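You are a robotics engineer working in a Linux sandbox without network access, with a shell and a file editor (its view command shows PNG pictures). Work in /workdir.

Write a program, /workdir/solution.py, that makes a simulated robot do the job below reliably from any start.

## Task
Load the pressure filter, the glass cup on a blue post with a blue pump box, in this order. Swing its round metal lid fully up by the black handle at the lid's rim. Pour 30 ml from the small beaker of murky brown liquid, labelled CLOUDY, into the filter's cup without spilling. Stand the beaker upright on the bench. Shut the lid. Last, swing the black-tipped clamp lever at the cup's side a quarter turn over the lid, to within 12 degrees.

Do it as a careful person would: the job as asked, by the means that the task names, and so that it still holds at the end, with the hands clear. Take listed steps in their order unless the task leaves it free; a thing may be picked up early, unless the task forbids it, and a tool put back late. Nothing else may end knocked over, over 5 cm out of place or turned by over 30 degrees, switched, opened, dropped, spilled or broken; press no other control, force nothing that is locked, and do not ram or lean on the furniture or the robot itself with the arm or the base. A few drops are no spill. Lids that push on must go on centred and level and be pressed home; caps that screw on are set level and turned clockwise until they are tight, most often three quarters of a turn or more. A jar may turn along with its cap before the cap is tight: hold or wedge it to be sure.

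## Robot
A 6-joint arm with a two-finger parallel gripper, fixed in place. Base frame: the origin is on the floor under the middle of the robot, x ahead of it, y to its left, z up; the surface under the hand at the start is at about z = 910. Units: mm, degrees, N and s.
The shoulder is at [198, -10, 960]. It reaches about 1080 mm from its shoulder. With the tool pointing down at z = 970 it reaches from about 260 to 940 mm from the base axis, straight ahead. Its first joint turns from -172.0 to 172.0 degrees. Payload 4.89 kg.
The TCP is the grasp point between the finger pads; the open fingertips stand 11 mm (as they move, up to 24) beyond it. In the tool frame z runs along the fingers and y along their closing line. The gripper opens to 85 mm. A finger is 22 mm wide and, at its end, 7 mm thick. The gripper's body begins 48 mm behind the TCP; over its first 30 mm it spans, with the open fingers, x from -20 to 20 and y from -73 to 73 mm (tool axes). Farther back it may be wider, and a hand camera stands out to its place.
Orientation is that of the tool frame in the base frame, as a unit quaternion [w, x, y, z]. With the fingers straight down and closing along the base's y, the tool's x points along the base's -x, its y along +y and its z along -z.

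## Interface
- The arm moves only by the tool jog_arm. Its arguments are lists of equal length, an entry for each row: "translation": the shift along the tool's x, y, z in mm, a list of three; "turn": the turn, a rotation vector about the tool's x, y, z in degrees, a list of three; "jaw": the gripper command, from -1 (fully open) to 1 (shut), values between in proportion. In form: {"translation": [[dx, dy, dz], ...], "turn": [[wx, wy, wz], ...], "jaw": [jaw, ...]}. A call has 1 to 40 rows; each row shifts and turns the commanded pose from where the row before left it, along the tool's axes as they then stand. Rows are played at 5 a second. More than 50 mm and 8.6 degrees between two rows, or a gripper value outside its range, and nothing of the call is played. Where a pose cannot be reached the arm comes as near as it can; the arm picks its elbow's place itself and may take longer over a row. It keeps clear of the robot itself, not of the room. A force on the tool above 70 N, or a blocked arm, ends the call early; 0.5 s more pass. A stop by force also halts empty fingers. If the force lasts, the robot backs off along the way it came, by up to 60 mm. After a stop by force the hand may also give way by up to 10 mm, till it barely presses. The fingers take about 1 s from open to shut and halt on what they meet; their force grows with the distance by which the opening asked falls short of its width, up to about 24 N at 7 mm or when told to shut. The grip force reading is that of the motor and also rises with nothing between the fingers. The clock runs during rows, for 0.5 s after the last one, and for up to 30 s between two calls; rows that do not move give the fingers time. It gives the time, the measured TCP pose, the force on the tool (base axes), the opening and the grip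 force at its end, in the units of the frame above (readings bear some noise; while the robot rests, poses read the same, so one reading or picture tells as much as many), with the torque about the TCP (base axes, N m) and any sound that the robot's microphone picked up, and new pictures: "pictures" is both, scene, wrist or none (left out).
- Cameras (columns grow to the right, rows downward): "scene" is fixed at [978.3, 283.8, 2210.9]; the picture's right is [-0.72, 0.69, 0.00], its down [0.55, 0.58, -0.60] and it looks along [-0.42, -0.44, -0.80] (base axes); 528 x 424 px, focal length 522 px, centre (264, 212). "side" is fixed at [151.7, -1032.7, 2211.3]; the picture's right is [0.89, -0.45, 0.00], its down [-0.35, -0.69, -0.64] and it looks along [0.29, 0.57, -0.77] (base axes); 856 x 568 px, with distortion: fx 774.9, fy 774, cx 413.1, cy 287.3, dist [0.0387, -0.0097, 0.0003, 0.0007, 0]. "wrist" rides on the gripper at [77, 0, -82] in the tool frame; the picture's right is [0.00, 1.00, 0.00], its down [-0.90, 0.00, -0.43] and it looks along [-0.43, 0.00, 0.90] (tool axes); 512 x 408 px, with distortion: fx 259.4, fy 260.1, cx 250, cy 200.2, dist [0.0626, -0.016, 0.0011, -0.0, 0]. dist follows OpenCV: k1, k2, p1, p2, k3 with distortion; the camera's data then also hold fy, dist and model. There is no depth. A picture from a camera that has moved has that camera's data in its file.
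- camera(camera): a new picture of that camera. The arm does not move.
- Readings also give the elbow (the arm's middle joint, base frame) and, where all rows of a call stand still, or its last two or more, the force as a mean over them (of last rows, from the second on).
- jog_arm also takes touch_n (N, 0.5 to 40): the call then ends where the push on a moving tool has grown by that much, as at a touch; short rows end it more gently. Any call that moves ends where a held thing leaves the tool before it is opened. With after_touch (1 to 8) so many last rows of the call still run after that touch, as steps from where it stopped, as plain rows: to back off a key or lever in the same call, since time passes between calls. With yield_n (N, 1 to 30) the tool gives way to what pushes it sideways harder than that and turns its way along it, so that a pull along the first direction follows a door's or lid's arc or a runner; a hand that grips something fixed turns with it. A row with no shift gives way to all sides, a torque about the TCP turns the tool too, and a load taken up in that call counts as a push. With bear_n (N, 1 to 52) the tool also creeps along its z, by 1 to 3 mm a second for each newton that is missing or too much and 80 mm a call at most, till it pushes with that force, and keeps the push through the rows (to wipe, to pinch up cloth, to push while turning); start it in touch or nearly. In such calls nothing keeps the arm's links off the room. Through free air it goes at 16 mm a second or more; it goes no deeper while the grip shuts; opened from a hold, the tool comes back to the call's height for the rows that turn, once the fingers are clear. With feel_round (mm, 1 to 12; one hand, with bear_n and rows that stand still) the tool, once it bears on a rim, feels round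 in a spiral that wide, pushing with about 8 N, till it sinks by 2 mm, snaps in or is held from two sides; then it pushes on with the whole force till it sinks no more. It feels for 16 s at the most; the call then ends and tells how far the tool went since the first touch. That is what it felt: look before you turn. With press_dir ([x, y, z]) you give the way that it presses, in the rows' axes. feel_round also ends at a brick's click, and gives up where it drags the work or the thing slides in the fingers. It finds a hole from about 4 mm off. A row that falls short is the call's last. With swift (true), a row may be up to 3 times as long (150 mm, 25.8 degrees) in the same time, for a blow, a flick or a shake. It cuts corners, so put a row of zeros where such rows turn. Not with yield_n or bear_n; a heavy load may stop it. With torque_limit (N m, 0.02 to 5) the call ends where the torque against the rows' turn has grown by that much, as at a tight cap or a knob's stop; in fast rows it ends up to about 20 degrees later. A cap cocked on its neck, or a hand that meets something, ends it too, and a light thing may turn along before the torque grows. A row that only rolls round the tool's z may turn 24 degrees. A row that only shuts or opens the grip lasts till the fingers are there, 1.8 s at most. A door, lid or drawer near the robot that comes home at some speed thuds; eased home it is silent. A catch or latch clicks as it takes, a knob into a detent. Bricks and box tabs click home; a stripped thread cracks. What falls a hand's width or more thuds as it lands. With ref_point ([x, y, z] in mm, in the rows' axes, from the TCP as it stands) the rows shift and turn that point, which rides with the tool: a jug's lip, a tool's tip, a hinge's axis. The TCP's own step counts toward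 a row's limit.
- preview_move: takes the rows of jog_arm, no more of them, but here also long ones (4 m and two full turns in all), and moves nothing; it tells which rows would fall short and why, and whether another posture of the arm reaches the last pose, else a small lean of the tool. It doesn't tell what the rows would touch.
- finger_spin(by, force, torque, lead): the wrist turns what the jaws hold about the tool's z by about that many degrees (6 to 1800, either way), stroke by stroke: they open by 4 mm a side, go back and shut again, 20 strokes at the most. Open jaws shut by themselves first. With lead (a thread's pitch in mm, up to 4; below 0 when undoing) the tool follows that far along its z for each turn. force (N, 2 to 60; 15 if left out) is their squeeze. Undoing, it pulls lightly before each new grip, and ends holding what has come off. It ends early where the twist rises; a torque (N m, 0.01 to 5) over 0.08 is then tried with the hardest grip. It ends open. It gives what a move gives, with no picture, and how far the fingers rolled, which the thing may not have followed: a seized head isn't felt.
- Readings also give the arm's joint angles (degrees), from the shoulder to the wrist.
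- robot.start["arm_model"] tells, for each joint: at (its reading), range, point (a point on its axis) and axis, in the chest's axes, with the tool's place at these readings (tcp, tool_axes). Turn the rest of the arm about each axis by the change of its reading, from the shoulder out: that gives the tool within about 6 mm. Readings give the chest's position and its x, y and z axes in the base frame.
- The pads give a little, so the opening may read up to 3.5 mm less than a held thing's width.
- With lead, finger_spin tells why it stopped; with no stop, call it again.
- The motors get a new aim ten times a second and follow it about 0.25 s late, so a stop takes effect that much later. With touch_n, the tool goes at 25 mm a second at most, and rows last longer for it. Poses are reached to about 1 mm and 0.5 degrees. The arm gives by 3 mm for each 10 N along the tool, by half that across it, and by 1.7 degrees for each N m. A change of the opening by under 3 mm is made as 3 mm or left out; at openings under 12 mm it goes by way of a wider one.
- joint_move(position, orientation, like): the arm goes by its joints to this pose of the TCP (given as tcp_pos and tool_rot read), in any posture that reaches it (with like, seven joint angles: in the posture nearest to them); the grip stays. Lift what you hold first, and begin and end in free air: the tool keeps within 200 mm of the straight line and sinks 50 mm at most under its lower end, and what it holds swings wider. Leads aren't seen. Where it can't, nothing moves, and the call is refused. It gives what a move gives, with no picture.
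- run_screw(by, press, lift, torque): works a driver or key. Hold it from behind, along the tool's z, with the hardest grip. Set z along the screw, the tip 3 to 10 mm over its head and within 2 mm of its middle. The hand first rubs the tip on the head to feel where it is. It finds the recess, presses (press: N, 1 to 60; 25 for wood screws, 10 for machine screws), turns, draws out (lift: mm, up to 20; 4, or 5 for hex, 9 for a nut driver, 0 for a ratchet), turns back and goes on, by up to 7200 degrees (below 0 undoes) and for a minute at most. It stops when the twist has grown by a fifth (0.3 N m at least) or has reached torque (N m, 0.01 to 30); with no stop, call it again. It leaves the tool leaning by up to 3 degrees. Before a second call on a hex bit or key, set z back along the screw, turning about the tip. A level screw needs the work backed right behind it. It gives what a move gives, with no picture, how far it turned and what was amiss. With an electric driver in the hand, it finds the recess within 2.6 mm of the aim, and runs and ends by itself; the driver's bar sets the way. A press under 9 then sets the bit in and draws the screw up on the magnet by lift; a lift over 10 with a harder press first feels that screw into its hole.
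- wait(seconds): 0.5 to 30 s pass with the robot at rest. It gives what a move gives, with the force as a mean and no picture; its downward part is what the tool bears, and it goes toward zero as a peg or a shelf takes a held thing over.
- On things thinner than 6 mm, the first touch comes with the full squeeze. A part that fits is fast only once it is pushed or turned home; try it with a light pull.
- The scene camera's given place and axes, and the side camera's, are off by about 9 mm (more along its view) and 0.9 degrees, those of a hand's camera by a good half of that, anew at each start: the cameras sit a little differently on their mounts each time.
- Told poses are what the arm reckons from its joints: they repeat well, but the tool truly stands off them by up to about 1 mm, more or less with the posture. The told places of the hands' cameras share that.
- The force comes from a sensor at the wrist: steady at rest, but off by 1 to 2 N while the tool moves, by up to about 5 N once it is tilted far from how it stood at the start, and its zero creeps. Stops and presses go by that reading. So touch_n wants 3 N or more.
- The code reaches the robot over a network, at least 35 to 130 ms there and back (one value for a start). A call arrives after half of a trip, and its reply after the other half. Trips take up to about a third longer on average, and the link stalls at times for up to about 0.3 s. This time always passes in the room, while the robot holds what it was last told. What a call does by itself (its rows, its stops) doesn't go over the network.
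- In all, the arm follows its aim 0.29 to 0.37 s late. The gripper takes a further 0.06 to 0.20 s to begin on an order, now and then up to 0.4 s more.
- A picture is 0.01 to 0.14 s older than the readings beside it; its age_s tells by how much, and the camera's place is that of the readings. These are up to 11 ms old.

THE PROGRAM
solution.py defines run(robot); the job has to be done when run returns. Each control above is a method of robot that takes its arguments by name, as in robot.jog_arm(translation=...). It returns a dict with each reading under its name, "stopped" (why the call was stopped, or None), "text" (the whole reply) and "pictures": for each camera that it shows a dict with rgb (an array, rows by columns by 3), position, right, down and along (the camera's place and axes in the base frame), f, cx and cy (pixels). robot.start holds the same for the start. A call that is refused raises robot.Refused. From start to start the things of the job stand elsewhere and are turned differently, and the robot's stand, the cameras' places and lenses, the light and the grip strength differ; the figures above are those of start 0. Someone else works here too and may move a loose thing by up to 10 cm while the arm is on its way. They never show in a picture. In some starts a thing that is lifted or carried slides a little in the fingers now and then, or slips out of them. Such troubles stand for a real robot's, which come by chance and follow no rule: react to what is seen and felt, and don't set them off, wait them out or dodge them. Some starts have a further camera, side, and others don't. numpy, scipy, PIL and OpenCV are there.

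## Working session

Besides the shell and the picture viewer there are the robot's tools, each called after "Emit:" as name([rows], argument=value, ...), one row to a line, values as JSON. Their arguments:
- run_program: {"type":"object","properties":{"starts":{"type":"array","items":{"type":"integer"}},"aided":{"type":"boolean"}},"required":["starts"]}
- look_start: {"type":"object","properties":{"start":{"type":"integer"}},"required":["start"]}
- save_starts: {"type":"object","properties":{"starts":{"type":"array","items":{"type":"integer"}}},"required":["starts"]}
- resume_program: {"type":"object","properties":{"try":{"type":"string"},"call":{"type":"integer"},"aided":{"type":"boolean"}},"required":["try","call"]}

Start 0 reads:
time_s: 0.0
tcp_pos: [154.5, -538.5, 1401.4]
tool_rot: [0.0, 0.001, 1.0, 0.0]
contact_force: [0.0, 0.0, 0.0]
torque: [0.0, 0.0, 0.0]
width: 85.0
grasp_force: 0.1
joint angles: [-94.2, 23.9, 0.0, 17.3, 41.2, 90.0, -94.2]
elbow: [53.8, -171.9, 1349.0]
chest position: [0.0, -0.0, 960.1]
chest axes: [[1.0, -0.0002, 0.0], [0.0002, 1.0, 0.0], [0.0, 0.0, 1.0]]
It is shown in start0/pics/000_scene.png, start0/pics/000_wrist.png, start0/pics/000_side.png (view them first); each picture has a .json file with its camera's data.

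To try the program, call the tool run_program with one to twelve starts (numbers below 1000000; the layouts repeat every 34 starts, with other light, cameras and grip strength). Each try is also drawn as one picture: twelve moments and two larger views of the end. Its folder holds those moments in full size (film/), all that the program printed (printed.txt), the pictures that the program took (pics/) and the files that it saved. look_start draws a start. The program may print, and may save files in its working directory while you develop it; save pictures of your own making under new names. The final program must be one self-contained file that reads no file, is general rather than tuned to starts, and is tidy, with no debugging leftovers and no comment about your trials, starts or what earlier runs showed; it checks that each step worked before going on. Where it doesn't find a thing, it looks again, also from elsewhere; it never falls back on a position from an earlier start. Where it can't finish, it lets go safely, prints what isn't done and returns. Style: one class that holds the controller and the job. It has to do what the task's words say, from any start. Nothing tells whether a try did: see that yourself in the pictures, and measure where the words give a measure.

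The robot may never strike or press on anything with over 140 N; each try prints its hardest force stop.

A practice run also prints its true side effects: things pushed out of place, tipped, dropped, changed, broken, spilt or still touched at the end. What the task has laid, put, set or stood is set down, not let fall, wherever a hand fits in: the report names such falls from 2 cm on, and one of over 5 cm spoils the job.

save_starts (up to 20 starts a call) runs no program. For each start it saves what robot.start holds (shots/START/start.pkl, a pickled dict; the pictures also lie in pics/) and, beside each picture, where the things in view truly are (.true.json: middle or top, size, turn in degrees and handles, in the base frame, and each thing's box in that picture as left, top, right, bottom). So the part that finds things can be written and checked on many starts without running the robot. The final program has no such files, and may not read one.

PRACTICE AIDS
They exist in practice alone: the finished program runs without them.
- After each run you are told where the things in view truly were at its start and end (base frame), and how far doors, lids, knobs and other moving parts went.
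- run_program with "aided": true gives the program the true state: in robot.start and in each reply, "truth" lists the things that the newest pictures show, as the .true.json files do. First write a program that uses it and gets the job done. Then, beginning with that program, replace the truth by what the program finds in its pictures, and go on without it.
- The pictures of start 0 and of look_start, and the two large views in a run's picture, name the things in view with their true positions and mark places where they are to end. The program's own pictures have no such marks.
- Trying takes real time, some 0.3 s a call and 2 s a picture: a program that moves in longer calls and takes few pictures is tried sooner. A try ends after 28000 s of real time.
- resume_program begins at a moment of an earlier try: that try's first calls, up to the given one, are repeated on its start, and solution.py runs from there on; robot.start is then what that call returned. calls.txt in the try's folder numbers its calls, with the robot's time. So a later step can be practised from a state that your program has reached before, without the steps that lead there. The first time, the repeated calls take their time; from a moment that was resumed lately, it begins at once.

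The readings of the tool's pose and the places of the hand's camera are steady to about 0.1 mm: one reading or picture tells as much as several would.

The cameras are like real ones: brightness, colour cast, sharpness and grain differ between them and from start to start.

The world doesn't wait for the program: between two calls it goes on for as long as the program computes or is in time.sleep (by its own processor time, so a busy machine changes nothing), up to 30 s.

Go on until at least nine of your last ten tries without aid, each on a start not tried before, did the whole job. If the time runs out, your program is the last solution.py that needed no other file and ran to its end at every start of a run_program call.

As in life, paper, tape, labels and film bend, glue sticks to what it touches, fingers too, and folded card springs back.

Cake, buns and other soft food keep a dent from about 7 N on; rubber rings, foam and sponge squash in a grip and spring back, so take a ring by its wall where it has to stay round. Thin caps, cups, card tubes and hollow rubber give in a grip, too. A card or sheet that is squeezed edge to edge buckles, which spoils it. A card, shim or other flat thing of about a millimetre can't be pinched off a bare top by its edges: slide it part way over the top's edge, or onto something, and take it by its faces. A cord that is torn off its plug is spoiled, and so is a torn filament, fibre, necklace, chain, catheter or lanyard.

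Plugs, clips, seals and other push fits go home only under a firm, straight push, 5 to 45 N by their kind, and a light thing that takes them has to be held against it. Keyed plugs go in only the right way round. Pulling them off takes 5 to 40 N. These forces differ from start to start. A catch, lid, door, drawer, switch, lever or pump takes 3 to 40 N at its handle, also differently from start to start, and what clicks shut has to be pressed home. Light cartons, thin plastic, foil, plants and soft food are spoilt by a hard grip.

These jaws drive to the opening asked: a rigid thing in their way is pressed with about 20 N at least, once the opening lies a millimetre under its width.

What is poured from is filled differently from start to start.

```bash
cd /workdir; ls -laR . | head -50; cat start0/pics/*.json; nproc; free -g; python3 -V
```

```text
.:
total 16
drwxr-xr-x  4 agent agent 4096 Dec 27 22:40 .
drwxr-xr-x 22 root  root  4096 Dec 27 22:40 ..
drwxr-xr-x  2 agent agent 4096 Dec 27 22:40 pics
drwxr-xr-x  3 agent agent 4096 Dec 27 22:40 start0

./pics:
total 8
drwxr-xr-x 2 agent agent 4096 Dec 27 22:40 .
drwxr-xr-x 4 agent agent 4096 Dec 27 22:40 ..

./start0:
total 12
drwxr-xr-x 3 agent agent 4096 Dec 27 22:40 .
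drwxr-xr-x 4 agent agent 4096 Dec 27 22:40 ..
drwxr-xr-x 2 agent agent 4096 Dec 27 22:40 pics

./start0/pics:
total 1192
drwxr-xr-x 2 agent agent   4096 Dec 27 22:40 .
drwxr-xr-x 3 agent agent   4096 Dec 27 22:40 ..
-rw-r--r-- 1 agent agent    195 Jan  1  1970 000_scene.json
-rw-r--r-- 1 agent agent 326780 Jan  1  1970 000_scene.png
-rw-r--r-- 1 agent agent    276 Jan  1  1970 000_side.json
-rw-r--r-- 1 agent agent 568456 Jan  1  1970 000_side.png
-rw-r--r-- 1 agent agent    269 Jan  1  1970 000_wrist.json
-rw-r--r-- 1 agent agent 301355 Jan  1  1970 000_wrist.png
{"position": [978.3, 283.8, 2210.9], "right": [-0.7236, 0.6902, 0.0], "down": [0.5511, 0.5778, -0.602], "along": [-0.4155, -0.4356, -0.7985], "f": 521.8, "cx": 264.0, "cy": 212.0, "age_s": 0.104}{"position": [151.7, -1032.7, 2211.3], "right": [0.8932, -0.4496, 0.0], "down": [-0.3452, -0.6858, -0.6407], "along": [0.2881, 0.5723, -0.7678], "f": 774.9, "cx": 413.1, "cy": 287.3, "fy": 774.0, "dist": [0.0387, -0.0097, 0.0003, 0.0007, 0], "model": "radial", "age_s": 0.094}{"position": [78.5, -538.6, 1482.8], "right": [-0.0002, 1.0, 0.0008], "down": [0.9024, -0.0002, 0.4309], "along": [0.4309, 0.0008, -0.9023], "f": 259.4, "cx": 250.0, "cy": 200.2, "fy": 260.1, "dist": [0.0626, -0.016, 0.0011, -0.0, 0], "model": "radial", "age_s": 0.041}2
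               total        used        free      shared  buff/cache   available
Mem:               3           0           3           0           0           3
Swap:              0           0           0
Python 3.13.15
```

View /workdir/start0/pics/000_scene.png

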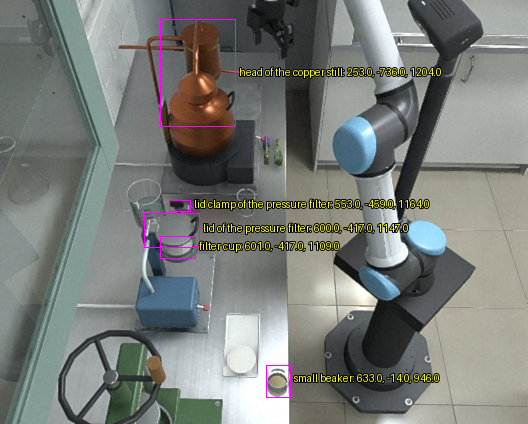

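View /workdir/start0/pics/000_wrist.png

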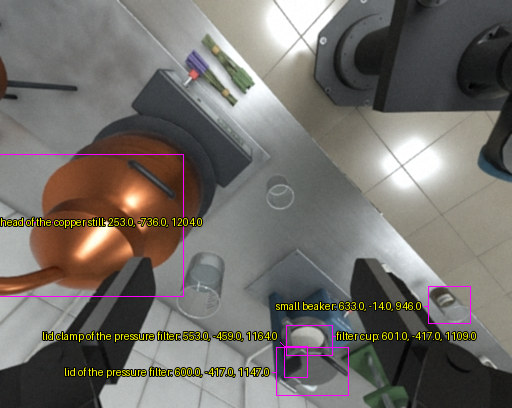

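View /workdir/start0/pics/000_side.png

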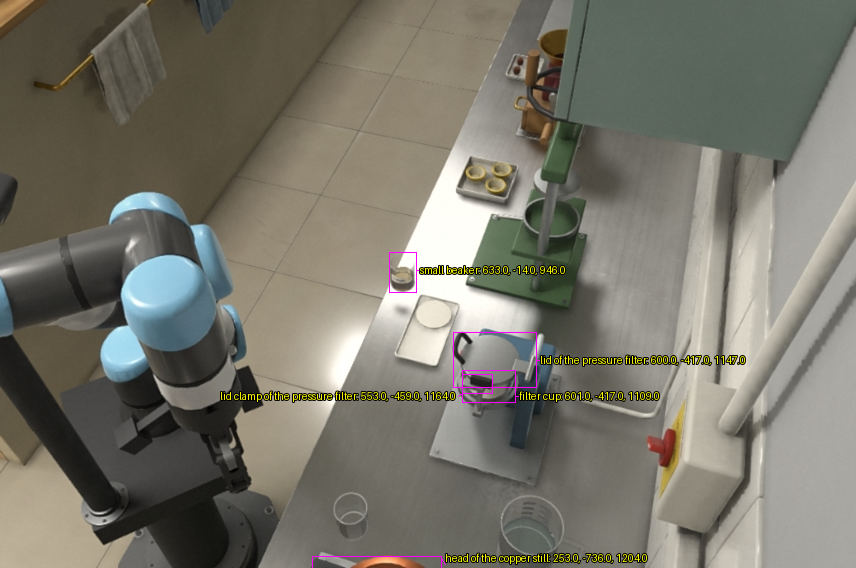

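Emit:
save_starts(starts=[0,1,2,3,4,5,6,7,8,9,10,11,12,13,14,15,16,17,18,19])

```text
shots/0: start.pkl, pics/000_scene.true.json, pics/000_wrist.true.json, pics/000_side.true.json
shots/1: start.pkl, pics/000_scene.true.json, pics/000_wrist.true.json, pics/000_side.true.json
shots/2: start.pkl, pics/000_scene.true.json, pics/000_wrist.true.json, pics/000_side.true.json
shots/3: start.pkl, pics/000_scene.true.json, pics/000_wrist.true.json, pics/000_side.true.json
shots/4: start.pkl, pics/000_scene.true.json, pics/000_wrist.true.json, pics/000_side.true.json
shots/5: start.pkl, pics/000_scene.true.json, pics/000_wrist.true.json, pics/000_side.true.json
shots/6: start.pkl, pics/000_scene.true.json, pics/000_wrist.true.json, pics/000_side.true.json
shots/7: start.pkl, pics/000_scene.true.json, pics/000_wrist.true.json, pics/000_side.true.json
shots/8: start.pkl, pics/000_scene.true.json, pics/000_wrist.true.json, pics/000_side.true.json
shots/9: start.pkl, pics/000_scene.true.json, pics/000_wrist.true.json, pics/000_side.true.json
shots/10: start.pkl, pics/000_scene.true.json, pics/000_wrist.true.json, pics/000_side.true.json
shots/11: start.pkl, pics/000_scene.true.json, pics/000_wrist.true.json, pics/000_side.true.json
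shots/12: start.pkl, pics/000_scene.true.json, pics/000_wrist.true.json, pics/000_side.true.json
shots/13: start.pkl, pics/000_scene.true.json, pics/000_wrist.true.json, pics/000_side.true.json
shots/14: start.pkl, pics/000_scene.true.json, pics/000_wrist.true.json, pics/000_side.true.json
shots/15: start.pkl, pics/000_scene.true.json, pics/000_wrist.true.json, pics/000_side.true.json
shots/16: start.pkl, pics/000_scene.true.json, pics/000_wrist.true.json, pics/000_side.true.json
shots/17: start.pkl, pics/000_scene.true.json, pics/000_wrist.true.json, pics/000_side.true.json
shots/18: start.pkl, pics/000_scene.true.json, pics/000_wrist.true.json, pics/000_side.true.json
shots/19: start.pkl, pics/000_scene.true.json, pics/000_wrist.true.json, pics/000_side.true.json
```

Emit:
save_starts(starts=[20,21,22,23,24,25,26,27,28,29,30,31,32,33])

```text
shots/20: start.pkl, pics/000_scene.true.json, pics/000_wrist.true.json, pics/000_side.true.json
shots/21: start.pkl, pics/000_scene.true.json, pics/000_wrist.true.json, pics/000_side.true.json
shots/22: start.pkl, pics/000_scene.true.json, pics/000_wrist.true.json, pics/000_side.true.json
shots/23: start.pkl, pics/000_scene.true.json, pics/000_wrist.true.json, pics/000_side.true.json
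shots/24: start.pkl, pics/000_scene.true.json, pics/000_wrist.true.json, pics/000_side.true.json
shots/25: start.pkl, pics/000_scene.true.json, pics/000_wrist.true.json, pics/000_side.true.json
shots/26: start.pkl, pics/000_scene.true.json, pics/000_wrist.true.json, pics/000_side.true.json
shots/27: start.pkl, pics/000_scene.true.json, pics/000_wrist.true.json, pics/000_side.true.json
shots/28: start.pkl, pics/000_scene.true.json, pics/000_wrist.true.json, pics/000_side.true.json
shots/29: start.pkl, pics/000_scene.true.json, pics/000_wrist.true.json, pics/000_side.true.json
shots/30: start.pkl, pics/000_scene.true.json, pics/000_wrist.true.json, pics/000_side.true.json
shots/31: start.pkl, pics/000_scene.true.json, pics/000_wrist.true.json, pics/000_side.true.json
shots/32: start.pkl, pics/000_scene.true.json, pics/000_wrist.true.json, pics/000_side.true.json
shots/33: start.pkl, pics/000_scene.true.json, pics/000_wrist.true.json, pics/000_side.true.json
```

```bash
cd /workdir; ls shots/0 shots/0/pics; cat shots/0/pics/000_scene.true.json; echo; cat shots/0/pics/000_wrist.true.json; python3 -c "
import pickle,pprint
d=pickle.load(open('shots/0/start.pkl','rb'))
for k,v in d.items():
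    if k=='pictures':
        for c,p in v.items(): print(c,{a:(b if a!='rgb' else b.shape) for a,b in p.items()})
    else: print(k,':',v)
"; pip list 2>/dev/null
```

```text
shots/0:
pics
start.pkl

shots/0/pics:
000_scene.json
000_scene.png
000_scene.true.json
000_side.json
000_side.png
000_side.true.json
000_wrist.json
000_wrist.png
000_wrist.true.json
{"time_s": 0.0, "things": [{"name": "lid of the pressure filter", "centre": [600.0, -417.0, 1147.0], "handles": [[560.0, -376.0, 1174.0]], "moves": "turns", "axis": [0.71, 0.71, 0.0], "pivot": [649.0, -465.0, 1150.0], "now": -0.0, "shut_open": [0.0, 100.0], "box": [144, 213, 199, 247]}, {"name": "small beaker", "centre": [633.0, -14.0, 946.0], "size": [57.0, 54.0, 72.0], "yaw": 33.0, "tilt": 0, "foot_top_z": [910.0, 982.0], "box": [266, 365, 290, 397]}, {"name": "filter cup", "centre": [601.0, -417.0, 1109.0], "size": [92.0, 88.0, 60.0], "yaw": -135.0, "tilt": 0, "foot_top_z": [1078.0, 1139.0], "box": [160, 236, 195, 258]}, {"name": "lid clamp of the pressure filter", "centre": [553.0, -459.0, 1164.0], "handles": [[556.0, -462.0, 1172.0]], "moves": "turns", "axis": [0.0, 0.0, -1.0], "pivot": [556.0, -462.0, 1155.0], "now": 0.0, "shut_open": [0.0, 90.0], "box": [169, 200, 190, 211]}, {"name": "head of the copper still", "centre": [253.0, -736.0, 1204.0], "handles": [[189.0, -656.0, 1188.0]], "moves": "turns", "axis": [0.71, 0.71, 0.0], "pivot": [341.0, -808.0, 1162.0], "now": -0.0, "shut_open": [0.0, 92.0], "box": [160, 19, 235, 126]}]}
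{"time_s": 0.0, "things": [{"name": "lid of the pressure filter", "centre": [600.0, -417.0, 1147.0], "handles": [[560.0, -376.0, 1174.0]], "moves": "turns", "axis": [0.71, 0.71, 0.0], "pivot": [649.0, -465.0, 1150.0], "now": -0.0, "shut_open": [0.0, 100.0], "box": [276, 347, 348, 395]}, {"name": "small beaker", "centre": [633.0, -14.0, 946.0], "size": [57.0, 54.0, 72.0], "yaw": 33.0, "tilt": 0, "foot_top_z": [910.0, 982.0], "box": [428, 286, 470, 323]}, {"name": "filter cup", "centre": [601.0, -417.0, 1109.0], "size": [92.0, 88.0, 60.0], "yaw": -135.0, "tilt": 0, "foot_top_z": [1078.0, 1139.0], "box": [286, 325, 332, 355]}, {"name": "lid clamp of the pressure filter", "centre": [553.0, -459.0, 1164.0], "handles": [[556.0, -462.0, 1172.0]], "moves": "turns", "axis": [0.0, 0.0, -1.0], "pivot": [556.0, -462.0, 1155.0], "now": 0.0, "shut_open": [0.0, 90.0], "box": [284, 346, 307, 377]}, {"name": "head of the copper still", "centre": [253.0, -736.0, 1204.0], "handles": [[189.0, -656.0, 1188.0]], "moves": "turns", "axis": [0.71, 0.71, 0.0], "pivot": [341.0, -808.0, 1162.0], "now": -0.0, "shut_open": [0.0, 92.0], "box": [-14, 154, 183, 296]}]}stopped : None
text : time_s: 0.0
tcp_pos: [154.5, -538.5, 1401.4]
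tool_rot: [0.0, 0.001, 1.0, 0.0]
contact_force: [0.0, 0.0, 0.0]
torque: [0.0, 0.0, 0.0]
width: 85.0
grasp_force: 0.1
joint angles: [-94.2, 23.9, 0.0, 17.3, 41.2, 90.0, -94.2]
elbow: [53.8, -171.9, 1349.0]
chest position: [0.0, -0.0, 960.1]
chest axes: [[1.0, -0.0002, 0.0], [0.0002, 1.0, 0.0], [0.0, 0.0, 1.0]]
time_s : 0.0
tcp_pos : [154.5, -538.5, 1401.4]
tool_rot : [0.0, 0.001, 1.0, 0.0]
contact_force : [0.0, 0.0, 0.0]
torque : [0.0, 0.0, 0.0]
width : 85.0
grasp_force : 0.1
joint angles : [-94.2, 23.9, 0.0, 17.3, 41.2, 90.0, -94.2]
elbow : [53.8, -171.9, 1349.0]
chest position : [0.0, -0.0, 960.1]
chest axes : [[1.0, -0.0002, 0.0], [0.0002, 1.0, 0.0], [0.0, 0.0, 1.0]]
scene {'position': array([ 978.3,  283.8, 2210.9]), 'right': array([-0.7236,  0.6902,  0.    ]), 'down': array([ 0.5511,  0.5778, -0.602 ]), 'along': array([-0.4155, -0.4356, -0.7985]), 'f': 521.8, 'cx': 264.0, 'cy': 212.0, 'age_s': 0.104, 'rgb': (424, 528, 3)}
wrist {'position': array([  78.5, -538.6, 1482.8]), 'right': array([-2.e-04,  1.e+00,  8.e-04]), 'down': array([ 9.024e-01, -2.000e-04,  4.309e-01]), 'along': array([ 4.309e-01,  8.000e-04, -9.023e-01]), 'f': 259.4, 'cx': 250.0, 'cy': 200.2, 'fy': 260.1, 'dist': array([ 0.0626, -0.016 ,  0.0011, -0.    ,  0.    ]), 'model': 'radial', 'age_s': 0.041, 'rgb': (408, 512, 3)}
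side {'position': array([  151.7, -1032.7,  2211.3]), 'right': array([ 0.8932, -0.4496,  0.    ]), 'down': array([-0.3452, -0.6858, -0.6407]), 'along': array([ 0.2881,  0.5723, -0.7678]), 'f': 774.9, 'cx': 413.1, 'cy': 287.3, 'fy': 774.0, 'dist': array([ 0.0387, -0.0097,  0.0003,  0.0007,  0.    ]), 'model': 'radial', 'age_s': 0.094, 'rgb': (568, 856, 3)}
arm_model : {'at': [-94.23, 23.87, 0.0, 17.33, 41.17, 89.98, -94.19], 'range': [[-170.0, 170.0], [-95.0, 112.0], [0.0, 0.0], [2.0, 164.0], [-66.0, 273.0], [-170.0, 170.0], [-175.0, 175.0]], 'point': [[60.0, 0.0, 0.0], [197.6, -10.2, 0.0], [197.6, -10.2, 0.0], [54.3, -172.0, 388.6], [35.3, -429.5, 683.6], [161.9, -438.9, 683.6], [154.6, -538.6, 583.5]], 'axis': [[0.0, 0.0, 1.0], [0.9973, -0.0737, 0.0], [0.0, 0.0, 0.0], [0.9973, -0.0737, 0.0], [-0.9973, 0.0737, 0.0], [0.0737, 0.9973, 0.0005], [0.0004, 0.0005, -1.0]], 'slides': [False, False, False, False, False, False, False], 'tcp': [154.6, -538.5, 441.5], 'tool_axes': [[-1.0, 0.0007, -0.0004], [0.0007, 1.0, 0.0005], [0.0004, 0.0005, -1.0]]}
```

```bash
cd /workdir; cat > summ.py <<'E'
import pickle,json,glob,numpy as np,sys
for s in range(34):
    d=pickle.load(open(f'shots/{s}/start.pkl','rb'))
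    th={}
    for f in glob.glob(f'shots/{s}/pics/*.true.json'):
        for t in json.load(open(f))['things']:
            th.setdefault(t['name'],t).setdefault('seen',[]).append(f.split('_')[1][:2])
    L=th.get('lid of the pressure filter');B=th.get('small beaker');C=th.get('filter cup');K=th.get('lid clamp of the pressure filter')
    print(s,'tcp',d['tcp_pos'],'q',d['tool_rot'],'J',d['joint angles'],'chest',d['chest position'], list(d['pictures']))
    if C: print('   cup',C['centre'],C['size'],C['yaw'],C['foot_top_z'],C['seen'])
    if L: print('   lid',L['centre'],L['handles'],L['axis'],L['pivot'],L['now'],L['shut_open'])
    if K: print('   clamp',K['centre'],K['handles'],K['axis'],K['pivot'],K['now'],K['shut_open'])
    if B: print('   beaker',B['centre'],B['size'],B['yaw'],B['foot_top_z'],B['seen'])
    print('   others',[k for k in th if k not in('lid of the pressure filter','small beaker','filter cup','lid clamp of the pressure filter')])
E
python3 summ.py; python3 -c "import cv2,scipy,numpy,PIL;print(cv2.__version__,scipy.__version__,numpy.__version__)"; python3 -c "import matplotlib"; python3 -c "import torch"; python3 -c "import sklearn"; which gcc g++ cc
```

```text
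0 tcp [154.5, -538.5, 1401.4] q [0.0, 0.001, 1.0, 0.0] J [-94.2, 23.9, 0.0, 17.3, 41.2, 90.0, -94.2] chest [0.0, -0.0, 960.1] ['scene', 'wrist', 'side']
   cup [601.0, -417.0, 1109.0] [92.0, 88.0, 60.0] -135.0 [1078.0, 1139.0] ['wr', 'si', 'sc']
   lid [600.0, -417.0, 1147.0] [[560.0, -376.0, 1174.0]] [0.71, 0.71, 0.0] [649.0, -465.0, 1150.0] -0.0 [0.0, 100.0]
   clamp [553.0, -459.0, 1164.0] [[556.0, -462.0, 1172.0]] [0.0, 0.0, -1.0] [556.0, -462.0, 1155.0] 0.0 [0.0, 90.0]
   beaker [633.0, -14.0, 946.0] [57.0, 54.0, 72.0] 33.0 [910.0, 982.0] ['wr', 'si', 'sc']
   others ['head of the copper still']
1 tcp [387.0, -27.0, 1402.0] q [0.001, 0.0, 1.0, 0.0] J [-28.9, -11.8, 0.0, 58.7, 46.9, 90.0, -28.9] chest [-0.0, -0.1, 960.0] ['scene', 'wrist', 'side']
   cup [620.0, 230.0, 1109.0] [92.0, 88.0, 60.0] -90.0 [1078.0, 1139.0] ['wr', 'si', 'sc']
   lid [619.0, 230.0, 1147.0] [[562.0, 230.0, 1174.0]] [0.0, 1.0, 0.0] [688.0, 230.0, 1150.0] -0.0 [0.0, 100.0]
   clamp [615.0, 167.0, 1164.0] [[620.0, 167.0, 1172.0]] [0.0, 0.0, -1.0] [620.0, 167.0, 1155.0] 0.0 [0.0, 90.0]
   beaker [439.0, 660.0, 946.0] [57.0, 54.0, 72.0] 76.0 [910.0, 982.0] ['wr', 'si', 'sc']
   others ['extraction bench worktop', 'head of the copper still']
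2 tcp [356.9, 152.3, 1401.6] q [0.0, -0.001, 1.0, 0.0] J [3.4, -11.1, 0.0, 58.2, 47.2, 90.0, 3.4] chest [0.0, -0.1, 960.0] ['scene', 'wrist', 'side']
   cup [720.0, 30.0, 1109.0] [92.0, 88.0, 60.0] -90.0 [1078.0, 1139.0] ['wr', 'si', 'sc']
   lid [719.0, 30.0, 1147.0] [[662.0, 30.0, 1174.0]] [0.0, 1.0, 0.0] [788.0, 30.0, 1150.0] -0.0 [0.0, 100.0]
   clamp [716.0, -33.0, 1164.0] [[720.0, -33.0, 1172.0]] [0.0, 0.0, -1.0] [720.0, -33.0, 1155.0] 0.0 [0.0, 90.0]
   beaker [530.0, 464.0, 946.0] [57.0, 54.0, 72.0] 47.0 [910.0, 982.0] ['wr', 'si', 'sc']
   others ['extraction bench worktop']
3 tcp [382.6, -68.1, 1425.2] q [0.0, 0.0, 1.0, 0.001] J [-36.0, -8.8, 0.0, 51.7, 42.8, 89.9, -36.0] chest [0.0, 0.1, 959.9] ['scene', 'wrist', 'side']
   cup [720.0, 130.0, 1109.0] [92.0, 88.0, 60.0] -90.0 [1078.0, 1139.0] ['wr', 'si', 'sc']
   lid [719.0, 130.0, 1147.0] [[662.0, 130.0, 1174.0]] [0.0, 1.0, 0.0] [788.0, 130.0, 1150.0] -0.0 [0.0, 100.0]
   clamp [716.0, 67.0, 1164.0] [[720.0, 67.0, 1172.0]] [0.0, 0.0, -1.0] [720.0, 67.0, 1155.0] 0.0 [0.0, 90.0]
   beaker [741.0, 407.0, 946.0] [57.0, 54.0, 72.0] -57.0 [910.0, 982.0] ['wr', 'si', 'sc']
   others ['extraction bench worktop']
4 tcp [338.3, -189.4, 1401.6] q [0.0, -0.001, 1.0, 0.0] J [-57.7, -10.7, 0.0, 57.9, 47.2, 90.0, -57.8] chest [0.1, 0.1, 959.8] ['scene', 'wrist', 'side']
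   cup [620.0, -170.0, 1109.0] [92.0, 88.0, 60.0] -90.0 [1078.0, 1139.0] ['wr', 'si', 'sc']
   lid [619.0, -170.0, 1147.0] [[562.0, -170.0, 1174.0]] [0.0, 1.0, 0.0] [688.0, -170.0, 1150.0] -0.0 [0.0, 100.0]
   clamp [616.0, -233.0, 1164.0] [[620.0, -233.0, 1172.0]] [0.0, 0.0, -1.0] [620.0, -233.0, 1155.0] 0.0 [0.0, 90.0]
   beaker [748.0, 155.0, 946.0] [57.0, 54.0, 72.0] 149.0 [910.0, 982.0] ['wr', 'si', 'sc']
   others ['filter pad']
5 tcp [369.3, -118.8, 1401.7] q [0.0, 0.0, 1.0, 0.0] J [-44.8, -11.4, 0.0, 58.4, 47.0, 90.0, -44.8] chest [0.1, 0.0, 960.0] ['scene', 'wrist', 'side']
   cup [672.0, -347.0, 1109.0] [92.0, 88.0, 60.0] -135.0 [1078.0, 1139.0] ['wr', 'si', 'sc']
   lid [671.0, -346.0, 1147.0] [[631.0, -306.0, 1174.0]] [0.71, 0.71, 0.0] [720.0, -395.0, 1150.0] -0.0 [0.0, 100.0]
   clamp [624.0, -388.0, 1164.0] [[627.0, -391.0, 1172.0]] [0.0, 0.0, -1.0] [627.0, -391.0, 1155.0] 0.0 [0.0, 90.0]
   beaker [846.0, -79.0, 946.0] [57.0, 54.0, 72.0] -139.0 [910.0, 982.0] ['wr', 'si', 'sc']
   others ['extraction bench worktop']
6 tcp [231.6, -424.2, 1421.8] q [-0.001, 0.0, 1.0, 0.0] J [-85.0, 9.1, 0.0, 34.4, 43.6, 90.1, -85.0] chest [0.0, 0.2, 960.1] ['scene', 'wrist', 'side']
   cup [672.0, -276.0, 1109.0] [92.0, 88.0, 60.0] -135.0 [1078.0, 1139.0] ['wr', 'si', 'sc']
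   lid [671.0, -275.0, 1147.0] [[631.0, -235.0, 1174.0]] [0.71, 0.71, 0.0] [720.0, -324.0, 1150.0] -0.0 [0.0, 100.0]
   clamp [624.0, -317.0, 1164.0] [[627.0, -320.0, 1172.0]] [0.0, 0.0, -1.0] [627.0, -320.0, 1155.0] 0.0 [0.0, 90.0]
   beaker [798.0, 207.0, 946.0] [57.0, 54.0, 72.0] 64.0 [910.0, 982.0] ['wr', 'si', 'sc']
   others ['extraction bench worktop', 'head of the copper still']
7 tcp [168.3, -350.2, 1460.9] q [0.0, 0.0, 1.0, -0.001] J [-94.2, 1.6, 0.0, 34.2, 35.9, 90.0, -94.3] chest [-0.1, -0.1, 959.9] ['scene', 'wrist', 'side']
   cup [566.0, -311.0, 1109.0] [92.0, 88.0, 60.0] -135.0 [1078.0, 1139.0] ['wr', 'si', 'sc']
   lid [565.0, -311.0, 1147.0] [[525.0, -270.0, 1174.0]] [0.71, 0.71, 0.0] [614.0, -359.0, 1150.0] -0.0 [0.0, 100.0]
   clamp [518.0, -353.0, 1164.0] [[521.0, -356.0, 1172.0]] [0.0, 0.0, -1.0] [521.0, -356.0, 1155.0] 0.0 [0.0, 90.0]
   beaker [644.0, -62.0, 946.0] [57.0, 54.0, 72.0] -53.0 [910.0, 982.0] ['wr', 'si', 'sc']
   others ['head of the copper still']
8 tcp [282.2, 266.1, 1433.2] q [-0.001, -0.001, 1.0, -0.002] J [27.4, -5.5, 0.0, 47.2, 41.6, 90.1, 27.4] chest [-0.0, 0.0, 960.0] ['scene', 'wrist', 'side']
   cup [620.0, 230.0, 1109.0] [92.0, 88.0, 60.0] -90.0 [1078.0, 1139.0] ['wr', 'si', 'sc']
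   lid [619.0, 230.0, 1147.0] [[562.0, 230.0, 1174.0]] [0.0, 1.0, 0.0] [688.0, 230.0, 1150.0] -0.0 [0.0, 100.0]
   clamp [615.0, 167.0, 1164.0] [[620.0, 167.0, 1172.0]] [0.0, 0.0, -1.0] [620.0, 167.0, 1155.0] 0.0 [0.0, 90.0]
   beaker [491.0, 452.0, 946.0] [57.0, 54.0, 72.0] -1.0 [910.0, 982.0] ['wr', 'si', 'sc']
   others []
9 tcp [235.1, -308.7, 1402.0] q [0.0, 0.0, 1.0, 0.0] J [-82.6, -8.3, 0.0, 56.1, 47.8, 90.0, -82.6] chest [0.0, 0.1, 960.2] ['scene', 'wrist', 'side']
   cup [566.0, -241.0, 1109.0] [92.0, 88.0, 60.0] -135.0 [1078.0, 1139.0] ['wr', 'si', 'sc']
   lid [565.0, -240.0, 1147.0] [[525.0, -200.0, 1174.0]] [0.71, 0.71, 0.0] [614.0, -289.0, 1150.0] -0.0 [0.0, 100.0]
   clamp [518.0, -282.0, 1164.0] [[521.0, -285.0, 1172.0]] [0.0, 0.0, -1.0] [521.0, -285.0, 1155.0] 0.0 [0.0, 90.0]
   beaker [732.0, 173.0, 946.0] [57.0, 54.0, 72.0] 153.0 [910.0, 982.0] ['wr', 'si', 'sc']
   others ['head of the copper still', 'power dial of the extraction isolator']
10 tcp [350.8, 166.4, 1401.4] q [0.0, -0.001, 1.0, 0.0] J [6.2, -10.9, 0.0, 58.1, 47.2, 90.0, 6.1] chest [-0.1, -0.1, 959.8] ['scene', 'wrist', 'side']
   cup [629.0, 389.0, 1109.0] [92.0, 88.0, 60.0] -45.0 [1078.0, 1139.0] ['wr', 'si', 'sc']
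   lid [629.0, 388.0, 1147.0] [[588.0, 348.0, 1174.0]] [-0.71, 0.71, 0.0] [677.0, 437.0, 1150.0] -0.0 [0.0, 100.0]
   clamp [671.0, 341.0, 1164.0] [[674.0, 344.0, 1172.0]] [0.0, 0.0, -1.0] [674.0, 344.0, 1155.0] 0.0 [0.0, 90.0]
   beaker [417.0, 438.0, 946.0] [57.0, 54.0, 72.0] -63.0 [910.0, 982.0] ['wr', 'si', 'sc']
   others ['extraction bench worktop']
11 tcp [369.6, -119.3, 1401.6] q [0.0, 0.0, 1.0, 0.0] J [-44.9, -11.3, 0.0, 58.4, 47.1, 90.0, -44.9] chest [-0.0, -0.0, 960.0] ['scene', 'wrist', 'side']
   cup [770.0, -20.0, 1109.0] [92.0, 88.0, 60.0] -90.0 [1078.0, 1139.0] ['wr', 'si', 'sc']
   lid [769.0, -20.0, 1147.0] [[712.0, -20.0, 1174.0]] [0.0, 1.0, 0.0] [838.0, -20.0, 1150.0] -0.0 [0.0, 100.0]
   clamp [766.0, -83.0, 1164.0] [[770.0, -83.0, 1172.0]] [0.0, 0.0, -1.0] [770.0, -83.0, 1155.0] 0.0 [0.0, 90.0]
   beaker [579.0, 379.0, 946.0] [57.0, 54.0, 72.0] 112.0 [910.0, 982.0] ['wr', 'si', 'sc']
   others []
12 tcp [226.2, 315.0, 1401.0] q [0.0, -0.001, 1.0, -0.002] J [40.2, -8.2, 0.0, 56.1, 47.8, 90.1, 40.0] chest [-0.0, 0.1, 959.9] ['scene', 'wrist', 'side']
   cup [720.0, 130.0, 1109.0] [92.0, 88.0, 60.0] -90.0 [1078.0, 1139.0] ['wr', 'si', 'sc']
   lid [719.0, 130.0, 1147.0] [[662.0, 130.0, 1174.0]] [0.0, 1.0, 0.0] [788.0, 130.0, 1150.0] -0.0 [0.0, 100.0]
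   clamp [716.0, 67.0, 1164.0] [[720.0, 67.0, 1172.0]] [0.0, 0.0, -1.0] [720.0, 67.0, 1155.0] 0.0 [0.0, 90.0]
   beaker [610.0, 309.0, 946.0] [57.0, 54.0, 72.0] 10.0 [910.0, 982.0] ['wr', 'si', 'sc']
   others ['extraction bench worktop']
13 tcp [190.0, 338.1, 1402.4] q [0.001, 0.0, 1.0, 0.001] J [47.2, -7.4, 0.0, 55.3, 48.0, 90.0, 47.2] chest [0.1, 0.2, 960.0] ['scene', 'wrist', 'side']
   cup [620.0, 180.0, 1109.0] [92.0, 88.0, 60.0] -90.0 [1078.0, 1139.0] ['wr', 'si', 'sc']
   lid [619.0, 180.0, 1147.0] [[562.0, 180.0, 1174.0]] [0.0, 1.0, 0.0] [688.0, 180.0, 1150.0] -0.0 [0.0, 100.0]
   clamp [615.0, 117.0, 1164.0] [[620.0, 117.0, 1172.0]] [0.0, 0.0, -1.0] [620.0, 117.0, 1155.0] 0.0 [0.0, 90.0]
   beaker [673.0, 467.0, 946.0] [57.0, 54.0, 72.0] -176.0 [910.0, 982.0] ['wr', 'si', 'sc']
   others ['extraction bench worktop']
14 tcp [316.7, 224.2, 1441.0] q [0.0, -0.001, 1.0, 0.0] J [18.0, -5.3, 0.0, 45.5, 40.2, 90.0, 17.9] chest [0.0, -0.2, 960.2] ['scene', 'wrist', 'side']
   cup [770.0, -20.0, 1109.0] [92.0, 88.0, 60.0] -90.0 [1078.0, 1139.0] ['wr', 'si', 'sc']
   lid [769.0, -20.0, 1147.0] [[712.0, -20.0, 1174.0]] [0.0, 1.0, 0.0] [838.0, -20.0, 1150.0] -0.0 [0.0, 100.0]
   clamp [766.0, -83.0, 1164.0] [[770.0, -83.0, 1172.0]] [0.0, 0.0, -1.0] [770.0, -83.0, 1155.0] 0.0 [0.0, 90.0]
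   beaker [587.0, 432.0, 946.0] [57.0, 54.0, 72.0] 62.0 [910.0, 982.0] ['wr', 'si', 'sc']
   others ['extraction bench worktop']
15 tcp [295.6, 250.9, 1402.0] q [0.0, 0.0, 1.0, 0.0] J [23.9, -9.7, 0.0, 57.2, 47.5, 90.0, 23.9] chest [0.2, -0.0, 960.0] ['scene', 'wrist', 'side']
   cup [559.0, 389.0, 1109.0] [92.0, 88.0, 60.0] -45.0 [1078.0, 1139.0] ['wr', 'si', 'sc']
   lid [558.0, 388.0, 1147.0] [[518.0, 348.0, 1174.0]] [-0.71, 0.71, 0.0] [607.0, 437.0, 1150.0] -0.0 [0.0, 100.0]
   clamp [600.0, 341.0, 1164.0] [[603.0, 344.0, 1172.0]] [0.0, 0.0, -1.0] [603.0, 344.0, 1155.0] 0.0 [0.0, 90.0]
   beaker [399.0, 658.0, 946.0] [57.0, 54.0, 72.0] 17.0 [910.0, 982.0] ['wr', 'si', 'sc']
   others ['filter pad']
16 tcp [381.3, 68.8, 1402.1] q [0.001, 0.0, 1.0, 0.0] J [-12.0, -11.7, 0.0, 58.6, 47.0, 90.0, -12.0] chest [0.2, 0.1, 959.9] ['scene', 'wrist', 'side']
   cup [672.0, -205.0, 1109.0] [92.0, 88.0, 60.0] -135.0 [1078.0, 1139.0] ['wr', 'si', 'sc']
   lid [671.0, -205.0, 1147.0] [[631.0, -164.0, 1174.0]] [0.71, 0.71, 0.0] [720.0, -253.0, 1150.0] -0.0 [0.0, 100.0]
   clamp [624.0, -247.0, 1164.0] [[627.0, -250.0, 1172.0]] [0.0, 0.0, -1.0] [627.0, -250.0, 1155.0] 0.0 [0.0, 90.0]
   beaker [835.0, 257.0, 946.0] [57.0, 54.0, 72.0] -51.0 [910.0, 982.0] ['wr', 'si', 'sc']
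   others ['extraction bench worktop']
17 tcp [363.3, 135.3, 1402.1] q [0.0, 0.0, 1.0, 0.0] J [0.2, -11.2, 0.0, 58.3, 47.0, 90.0, 0.2] chest [0.0, -0.0, 959.9] ['scene', 'wrist', 'side']
   cup [620.0, 230.0, 1109.0] [92.0, 88.0, 60.0] -90.0 [1078.0, 1139.0] ['wr', 'si', 'sc']
   lid [619.0, 230.0, 1147.0] [[562.0, 230.0, 1174.0]] [0.0, 1.0, 0.0] [688.0, 230.0, 1150.0] -0.0 [0.0, 100.0]
   clamp [615.0, 167.0, 1164.0] [[620.0, 167.0, 1172.0]] [0.0, 0.0, -1.0] [620.0, 167.0, 1155.0] 0.0 [0.0, 90.0]
   beaker [366.0, 637.0, 946.0] [57.0, 54.0, 72.0] 175.0 [910.0, 982.0] ['wr', 'si', 'sc']
   others ['extraction bench worktop', 'filter pad']
18 tcp [275.5, -273.1, 1401.6] q [0.0, 0.0, 1.0, 0.0] J [-74.4, -9.3, 0.0, 56.9, 47.6, 90.0, -74.4] chest [-0.0, -0.3, 959.9] ['scene', 'wrist', 'side']
   cup [670.0, -220.0, 1109.0] [92.0, 88.0, 60.0] -90.0 [1078.0, 1139.0] ['wr', 'si', 'sc']
   lid [669.0, -220.0, 1147.0] [[612.0, -220.0, 1174.0]] [0.0, 1.0, 0.0] [738.0, -220.0, 1150.0] -0.0 [0.0, 100.0]
   clamp [666.0, -283.0, 1164.0] [[670.0, -283.0, 1172.0]] [0.0, 0.0, -1.0] [670.0, -283.0, 1155.0] 0.0 [0.0, 90.0]
   beaker [816.0, 15.0, 946.0] [57.0, 54.0, 72.0] 73.0 [910.0, 982.0] ['wr', 'si', 'sc']
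   others ['extraction bench worktop']
19 tcp [353.8, -158.0, 1401.4] q [-0.002, -0.001, 1.0, 0.001] J [-51.9, -11.0, 0.0, 58.1, 46.9, 90.1, -52.1] chest [0.0, -0.1, 960.1] ['scene', 'wrist', 'side']
   cup [720.0, 30.0, 1109.0] [92.0, 88.0, 60.0] -90.0 [1078.0, 1139.0] ['wr', 'si', 'sc']
   lid [719.0, 30.0, 1147.0] [[662.0, 30.0, 1174.0]] [0.0, 1.0, 0.0] [788.0, 30.0, 1150.0] -0.0 [0.0, 100.0]
   clamp [716.0, -33.0, 1164.0] [[720.0, -33.0, 1172.0]] [0.0, 0.0, -1.0] [720.0, -33.0, 1155.0] 0.0 [0.0, 90.0]
   beaker [522.0, 493.0, 946.0] [57.0, 54.0, 72.0] -176.0 [910.0, 982.0] ['wr', 'si', 'sc']
   others ['extraction bench worktop']
20 tcp [388.4, -7.5, 1422.9] q [0.0, -0.001, 1.0, -0.001] J [-25.4, -9.4, 0.0, 52.7, 43.4, 90.1, -25.4] chest [0.0, 0.0, 959.9] ['scene', 'wrist', 'side']
   cup [670.0, 80.0, 1109.0] [92.0, 88.0, 60.0] -90.0 [1078.0, 1139.0] ['wr', 'si', 'sc']
   lid [669.0, 80.0, 1147.0] [[612.0, 80.0, 1174.0]] [0.0, 1.0, 0.0] [738.0, 80.0, 1150.0] -0.0 [0.0, 100.0]
   clamp [666.0, 17.0, 1164.0] [[670.0, 17.0, 1172.0]] [0.0, 0.0, -1.0] [670.0, 17.0, 1155.0] 0.0 [0.0, 90.0]
   beaker [433.0, 571.0, 946.0] [57.0, 54.0, 72.0] 176.0 [910.0, 982.0] ['wr', 'si', 'sc']
   others ['filter pad']
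21 tcp [387.5, 18.7, 1427.8] q [0.0, 0.0, 1.0, 0.0] J [-20.8, -8.7, 0.0, 51.0, 42.3, 90.0, -20.8] chest [-0.3, -0.1, 960.0] ['scene', 'wrist', 'side']
   cup [530.0, -488.0, 1109.0] [92.0, 88.0, 60.0] -135.0 [1078.0, 1139.0] ['wr', 'si', 'sc']
   lid [530.0, -487.0, 1147.0] [[489.0, -447.0, 1174.0]] [0.71, 0.71, 0.0] [578.0, -536.0, 1150.0] -0.0 [0.0, 100.0]
   clamp [483.0, -529.0, 1164.0] [[486.0, -533.0, 1172.0]] [0.0, 0.0, -1.0] [486.0, -533.0, 1155.0] 0.0 [0.0, 90.0]
   beaker [725.0, -289.0, 946.0] [57.0, 54.0, 72.0] -178.0 [910.0, 982.0] ['wr', 'si', 'sc']
   others ['extraction bench worktop']
22 tcp [325.3, 211.9, 1402.2] q [0.001, 0.0, 1.0, 0.0] J [15.3, -10.4, 0.0, 57.6, 47.3, 90.0, 15.3] chest [-0.1, -0.0, 960.0] ['scene', 'wrist', 'side']
   cup [620.0, 330.0, 1109.0] [92.0, 88.0, 60.0] -90.0 [1078.0, 1139.0] ['wr', 'si', 'sc']
   lid [619.0, 330.0, 1147.0] [[562.0, 330.0, 1174.0]] [0.0, 1.0, 0.0] [688.0, 330.0, 1150.0] -0.0 [0.0, 100.0]
   clamp [615.0, 267.0, 1164.0] [[620.0, 267.0, 1172.0]] [0.0, 0.0, -1.0] [620.0, 267.0, 1155.0] 0.0 [0.0, 90.0]
   beaker [496.0, 519.0, 946.0] [57.0, 54.0, 72.0] -162.0 [910.0, 982.0] ['wr', 'si', 'sc']
   others ['filter pad']
23 tcp [138.6, 362.2, 1429.1] q [0.0, 0.001, 1.0, 0.001] J [56.6, -3.0, 0.0, 46.1, 43.2, 90.0, 56.6] chest [-0.0, 0.2, 960.1] ['scene', 'wrist', 'side']
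   cup [629.0, 318.0, 1109.0] [92.0, 88.0, 60.0] -45.0 [1078.0, 1139.0] ['wr', 'si', 'sc']
   lid [629.0, 318.0, 1147.0] [[588.0, 277.0, 1174.0]] [-0.71, 0.71, 0.0] [677.0, 366.0, 1150.0] -0.0 [0.0, 100.0]
   clamp [671.0, 270.0, 1164.0] [[674.0, 274.0, 1172.0]] [0.0, 0.0, -1.0] [674.0, 274.0, 1155.0] 0.0 [0.0, 90.0]
   beaker [459.0, 469.0, 946.0] [57.0, 54.0, 72.0] 160.0 [910.0, 982.0] ['wr', 'si', 'sc']
   others ['extraction bench worktop', 'handwheel of the peel press', 'platen of the peel press']
24 tcp [336.1, 193.6, 1442.8] q [0.0, -0.001, 1.0, 0.0] J [11.6, -5.4, 0.0, 45.1, 39.6, 90.0, 11.5] chest [-0.0, -0.0, 959.8] ['scene', 'wrist', 'side']
   cup [770.0, 180.0, 1109.0] [92.0, 88.0, 60.0] -90.0 [1078.0, 1139.0] ['wr', 'si', 'sc']
   lid [769.0, 180.0, 1147.0] [[712.0, 180.0, 1174.0]] [0.0, 1.0, 0.0] [838.0, 180.0, 1150.0] -0.0 [0.0, 100.0]
   clamp [765.0, 117.0, 1164.0] [[770.0, 117.0, 1172.0]] [0.0, 0.0, -1.0] [770.0, 117.0, 1155.0] 0.0 [0.0, 90.0]
   beaker [637.0, 377.0, 946.0] [57.0, 54.0, 72.0] -157.0 [910.0, 982.0] ['wr', 'si', 'sc']
   others ['extraction bench worktop']
25 tcp [350.8, 166.2, 1444.7] q [-0.001, -0.002, 1.0, 0.0] J [6.1, -5.4, 0.0, 44.6, 39.1, 90.0, 5.9] chest [0.1, -0.1, 960.0] ['scene', 'wrist', 'side']
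   cup [670.0, 80.0, 1109.0] [92.0, 88.0, 60.0] -90.0 [1078.0, 1139.0] ['wr', 'si', 'sc']
   lid [669.0, 80.0, 1147.0] [[612.0, 80.0, 1174.0]] [0.0, 1.0, 0.0] [738.0, 80.0, 1150.0] -0.0 [0.0, 100.0]
   clamp [666.0, 17.0, 1164.0] [[670.0, 17.0, 1172.0]] [0.0, 0.0, -1.0] [670.0, 17.0, 1155.0] 0.0 [0.0, 90.0]
   beaker [458.0, 597.0, 946.0] [57.0, 54.0, 72.0] -175.0 [910.0, 982.0] ['wr', 'si', 'sc']
   others ['extraction bench worktop']
26 tcp [387.5, 21.5, 1401.9] q [0.001, -0.001, 1.0, -0.001] J [-20.3, -11.8, 0.0, 58.7, 47.0, 90.0, -20.4] chest [-0.0, 0.0, 960.0] ['scene', 'wrist', 'side']
   cup [720.0, -70.0, 1109.0] [92.0, 88.0, 60.0] -90.0 [1078.0, 1139.0] ['wr', 'si', 'sc']
   lid [719.0, -70.0, 1147.0] [[662.0, -70.0, 1174.0]] [0.0, 1.0, 0.0] [788.0, -70.0, 1150.0] -0.0 [0.0, 100.0]
   clamp [716.0, -133.0, 1164.0] [[720.0, -133.0, 1172.0]] [0.0, 0.0, -1.0] [720.0, -133.0, 1155.0] 0.0 [0.0, 90.0]
   beaker [517.0, 284.0, 946.0] [57.0, 54.0, 72.0] -160.0 [910.0, 982.0] ['wr', 'si', 'sc']
   others ['extraction bench worktop']
27 tcp [272.5, -275.6, 1423.0] q [0.0, 0.0, 1.0, -0.001] J [-75.0, -6.8, 0.0, 50.6, 43.9, 90.0, -75.0] chest [0.1, -0.3, 960.0] ['scene', 'wrist', 'side']
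   cup [460.0, -488.0, 1109.0] [92.0, 88.0, 60.0] -135.0 [1078.0, 1139.0] ['wr', 'si', 'sc']
   lid [459.0, -487.0, 1147.0] [[419.0, -447.0, 1174.0]] [0.71, 0.71, 0.0] [508.0, -536.0, 1150.0] -0.0 [0.0, 100.0]
   clamp [412.0, -529.0, 1164.0] [[415.0, -533.0, 1172.0]] [0.0, 0.0, -1.0] [415.0, -533.0, 1155.0] 0.0 [0.0, 90.0]
   beaker [738.0, -431.0, 946.0] [57.0, 54.0, 72.0] -2.0 [910.0, 982.0] ['wr', 'si', 'sc']
   others ['extraction bench worktop', 'filter pad']
28 tcp [387.8, -14.5, 1401.7] q [0.0, -0.001, 1.0, 0.0] J [-26.7, -11.8, 0.0, 58.7, 46.9, 90.0, -26.7] chest [0.0, -0.1, 960.2] ['scene', 'wrist', 'side']
   cup [670.0, 180.0, 1109.0] [92.0, 88.0, 60.0] -90.0 [1078.0, 1139.0] ['wr', 'si', 'sc']
   lid [669.0, 180.0, 1147.0] [[612.0, 180.0, 1174.0]] [0.0, 1.0, 0.0] [738.0, 180.0, 1150.0] -0.0 [0.0, 100.0]
   clamp [665.0, 117.0, 1164.0] [[670.0, 117.0, 1172.0]] [0.0, 0.0, -1.0] [670.0, 117.0, 1155.0] 0.0 [0.0, 90.0]
   beaker [678.0, 485.0, 946.0] [57.0, 54.0, 72.0] 11.0 [910.0, 982.0] ['wr', 'si', 'sc']
   others ['head of the copper still']
29 tcp [386.0, 44.5, 1434.2] q [0.001, -0.001, 1.0, 0.001] J [-16.3, -7.9, 0.0, 49.0, 41.2, 89.9, -16.4] chest [0.1, 0.1, 960.1] ['scene', 'wrist', 'side']
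   cup [488.0, 460.0, 1109.0] [92.0, 88.0, 60.0] -45.0 [1078.0, 1139.0] ['wr', 'si', 'sc']
   lid [487.0, 459.0, 1147.0] [[447.0, 419.0, 1174.0]] [-0.71, 0.71, 0.0] [536.0, 508.0, 1150.0] -0.0 [0.0, 100.0]
   clamp [529.0, 412.0, 1164.0] [[532.0, 415.0, 1172.0]] [0.0, 0.0, -1.0] [532.0, 415.0, 1155.0] 0.0 [0.0, 90.0]
   beaker [5.0, 691.0, 946.0] [57.0, 54.0, 72.0] -12.0 [910.0, 982.0] ['wr', 'si', 'sc']
   others ['extraction bench worktop']
30 tcp [269.2, 279.2, 1401.8] q [0.0, -0.001, 1.0, 0.0] J [30.5, -9.1, 0.0, 56.7, 47.6, 90.0, 30.5] chest [-0.2, 0.0, 959.9] ['scene', 'wrist', 'side']
   cup [670.0, 180.0, 1109.0] [92.0, 88.0, 60.0] -90.0 [1078.0, 1139.0] ['wr', 'si', 'sc']
   lid [669.0, 180.0, 1147.0] [[612.0, 180.0, 1174.0]] [0.0, 1.0, 0.0] [738.0, 180.0, 1150.0] -0.0 [0.0, 100.0]
   clamp [665.0, 117.0, 1164.0] [[670.0, 117.0, 1172.0]] [0.0, 0.0, -1.0] [670.0, 117.0, 1155.0] 0.0 [0.0, 90.0]
   beaker [435.0, 574.0, 946.0] [57.0, 54.0, 72.0] -89.0 [910.0, 982.0] ['wr', 'si', 'sc']
   others ['extraction bench worktop']
31 tcp [433.1, -54.5, 1402.0] q [0.0, 0.0, 1.0, 0.0] J [-29.1, -5.4, 0.0, 53.7, 48.3, 90.0, -29.1] chest [-0.2, 0.1, 960.0] ['scene', 'wrist', 'side']
   cup [720.0, -170.0, 1109.0] [92.0, 88.0, 60.0] -90.0 [1078.0, 1139.0] ['wr', 'si', 'sc']
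   lid [719.0, -170.0, 1147.0] [[662.0, -170.0, 1174.0]] [0.0, 1.0, 0.0] [788.0, -170.0, 1150.0] -0.0 [0.0, 100.0]
   clamp [716.0, -233.0, 1164.0] [[720.0, -233.0, 1172.0]] [0.0, 0.0, -1.0] [720.0, -233.0, 1155.0] 0.0 [0.0, 90.0]
   beaker [839.0, 70.0, 946.0] [57.0, 54.0, 72.0] 121.0 [910.0, 982.0] ['wr', 'si', 'sc']
   others ['extraction bench worktop', 'filter pad']
32 tcp [386.3, 33.6, 1402.0] q [0.0, 0.0, 1.0, -0.001] J [-18.2, -11.8, 0.0, 58.7, 46.9, 90.0, -18.1] chest [0.2, -0.1, 959.9] ['scene', 'wrist', 'side']
   cup [601.0, -417.0, 1109.0] [92.0, 88.0, 60.0] -135.0 [1078.0, 1139.0] ['wr', 'si', 'sc']
   lid [600.0, -417.0, 1147.0] [[560.0, -376.0, 1174.0]] [0.71, 0.71, 0.0] [649.0, -465.0, 1150.0] -0.0 [0.0, 100.0]
   clamp [553.0, -459.0, 1164.0] [[556.0, -462.0, 1172.0]] [0.0, 0.0, -1.0] [556.0, -462.0, 1155.0] 0.0 [0.0, 90.0]
   beaker [732.0, -168.0, 946.0] [57.0, 54.0, 72.0] 179.0 [910.0, 982.0] ['wr', 'si', 'sc']
   others ['extraction bench worktop']
33 tcp [372.2, 110.0, 1401.4] q [0.0, 0.0, 1.0, 0.0] J [-4.5, -11.4, 0.0, 58.5, 47.0, 90.0, -4.5] chest [0.1, -0.2, 960.0] ['scene', 'wrist', 'side']
   cup [720.0, -70.0, 1109.0] [92.0, 88.0, 60.0] -90.0 [1078.0, 1139.0] ['wr', 'si', 'sc']
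   lid [719.0, -70.0, 1147.0] [[662.0, -70.0, 1174.0]] [0.0, 1.0, 0.0] [788.0, -70.0, 1150.0] -0.0 [0.0, 100.0]
   clamp [716.0, -133.0, 1164.0] [[720.0, -133.0, 1172.0]] [0.0, 0.0, -1.0] [720.0, -133.0, 1155.0] 0.0 [0.0, 90.0]
   beaker [696.0, 134.0, 946.0] [57.0, 54.0, 72.0] -171.0 [910.0, 982.0] ['wr', 'si', 'sc']
   others ['extraction bench worktop']
4.12.0 1.16.1 2.3.5Traceback (most recent call last):
  File "<string>", line 1, in <module>
    import matplotlib
ModuleNotFoundError: No module named 'matplotlib'
Traceback (most recent call last):
  File "<string>", line 1, in <module>
    import torch
ModuleNotFoundError: No module named 'torch'
Traceback (most recent call last):
  File "<string>", line 1, in <module>
    import sklearn
ModuleNotFoundError: No module named 'sklearn'
which: no gcc in (/usr/local/sbin:/usr/local/bin:/usr/sbin:/usr/bin:/sbin:/bin)
which: no g++ in (/usr/local/sbin:/usr/local/bin:/usr/sbin:/usr/bin:/sbin:/bin)
which: no cc in (/usr/local/sbin:/usr/local/bin:/usr/sbin:/usr/bin:/sbin:/bin)
```

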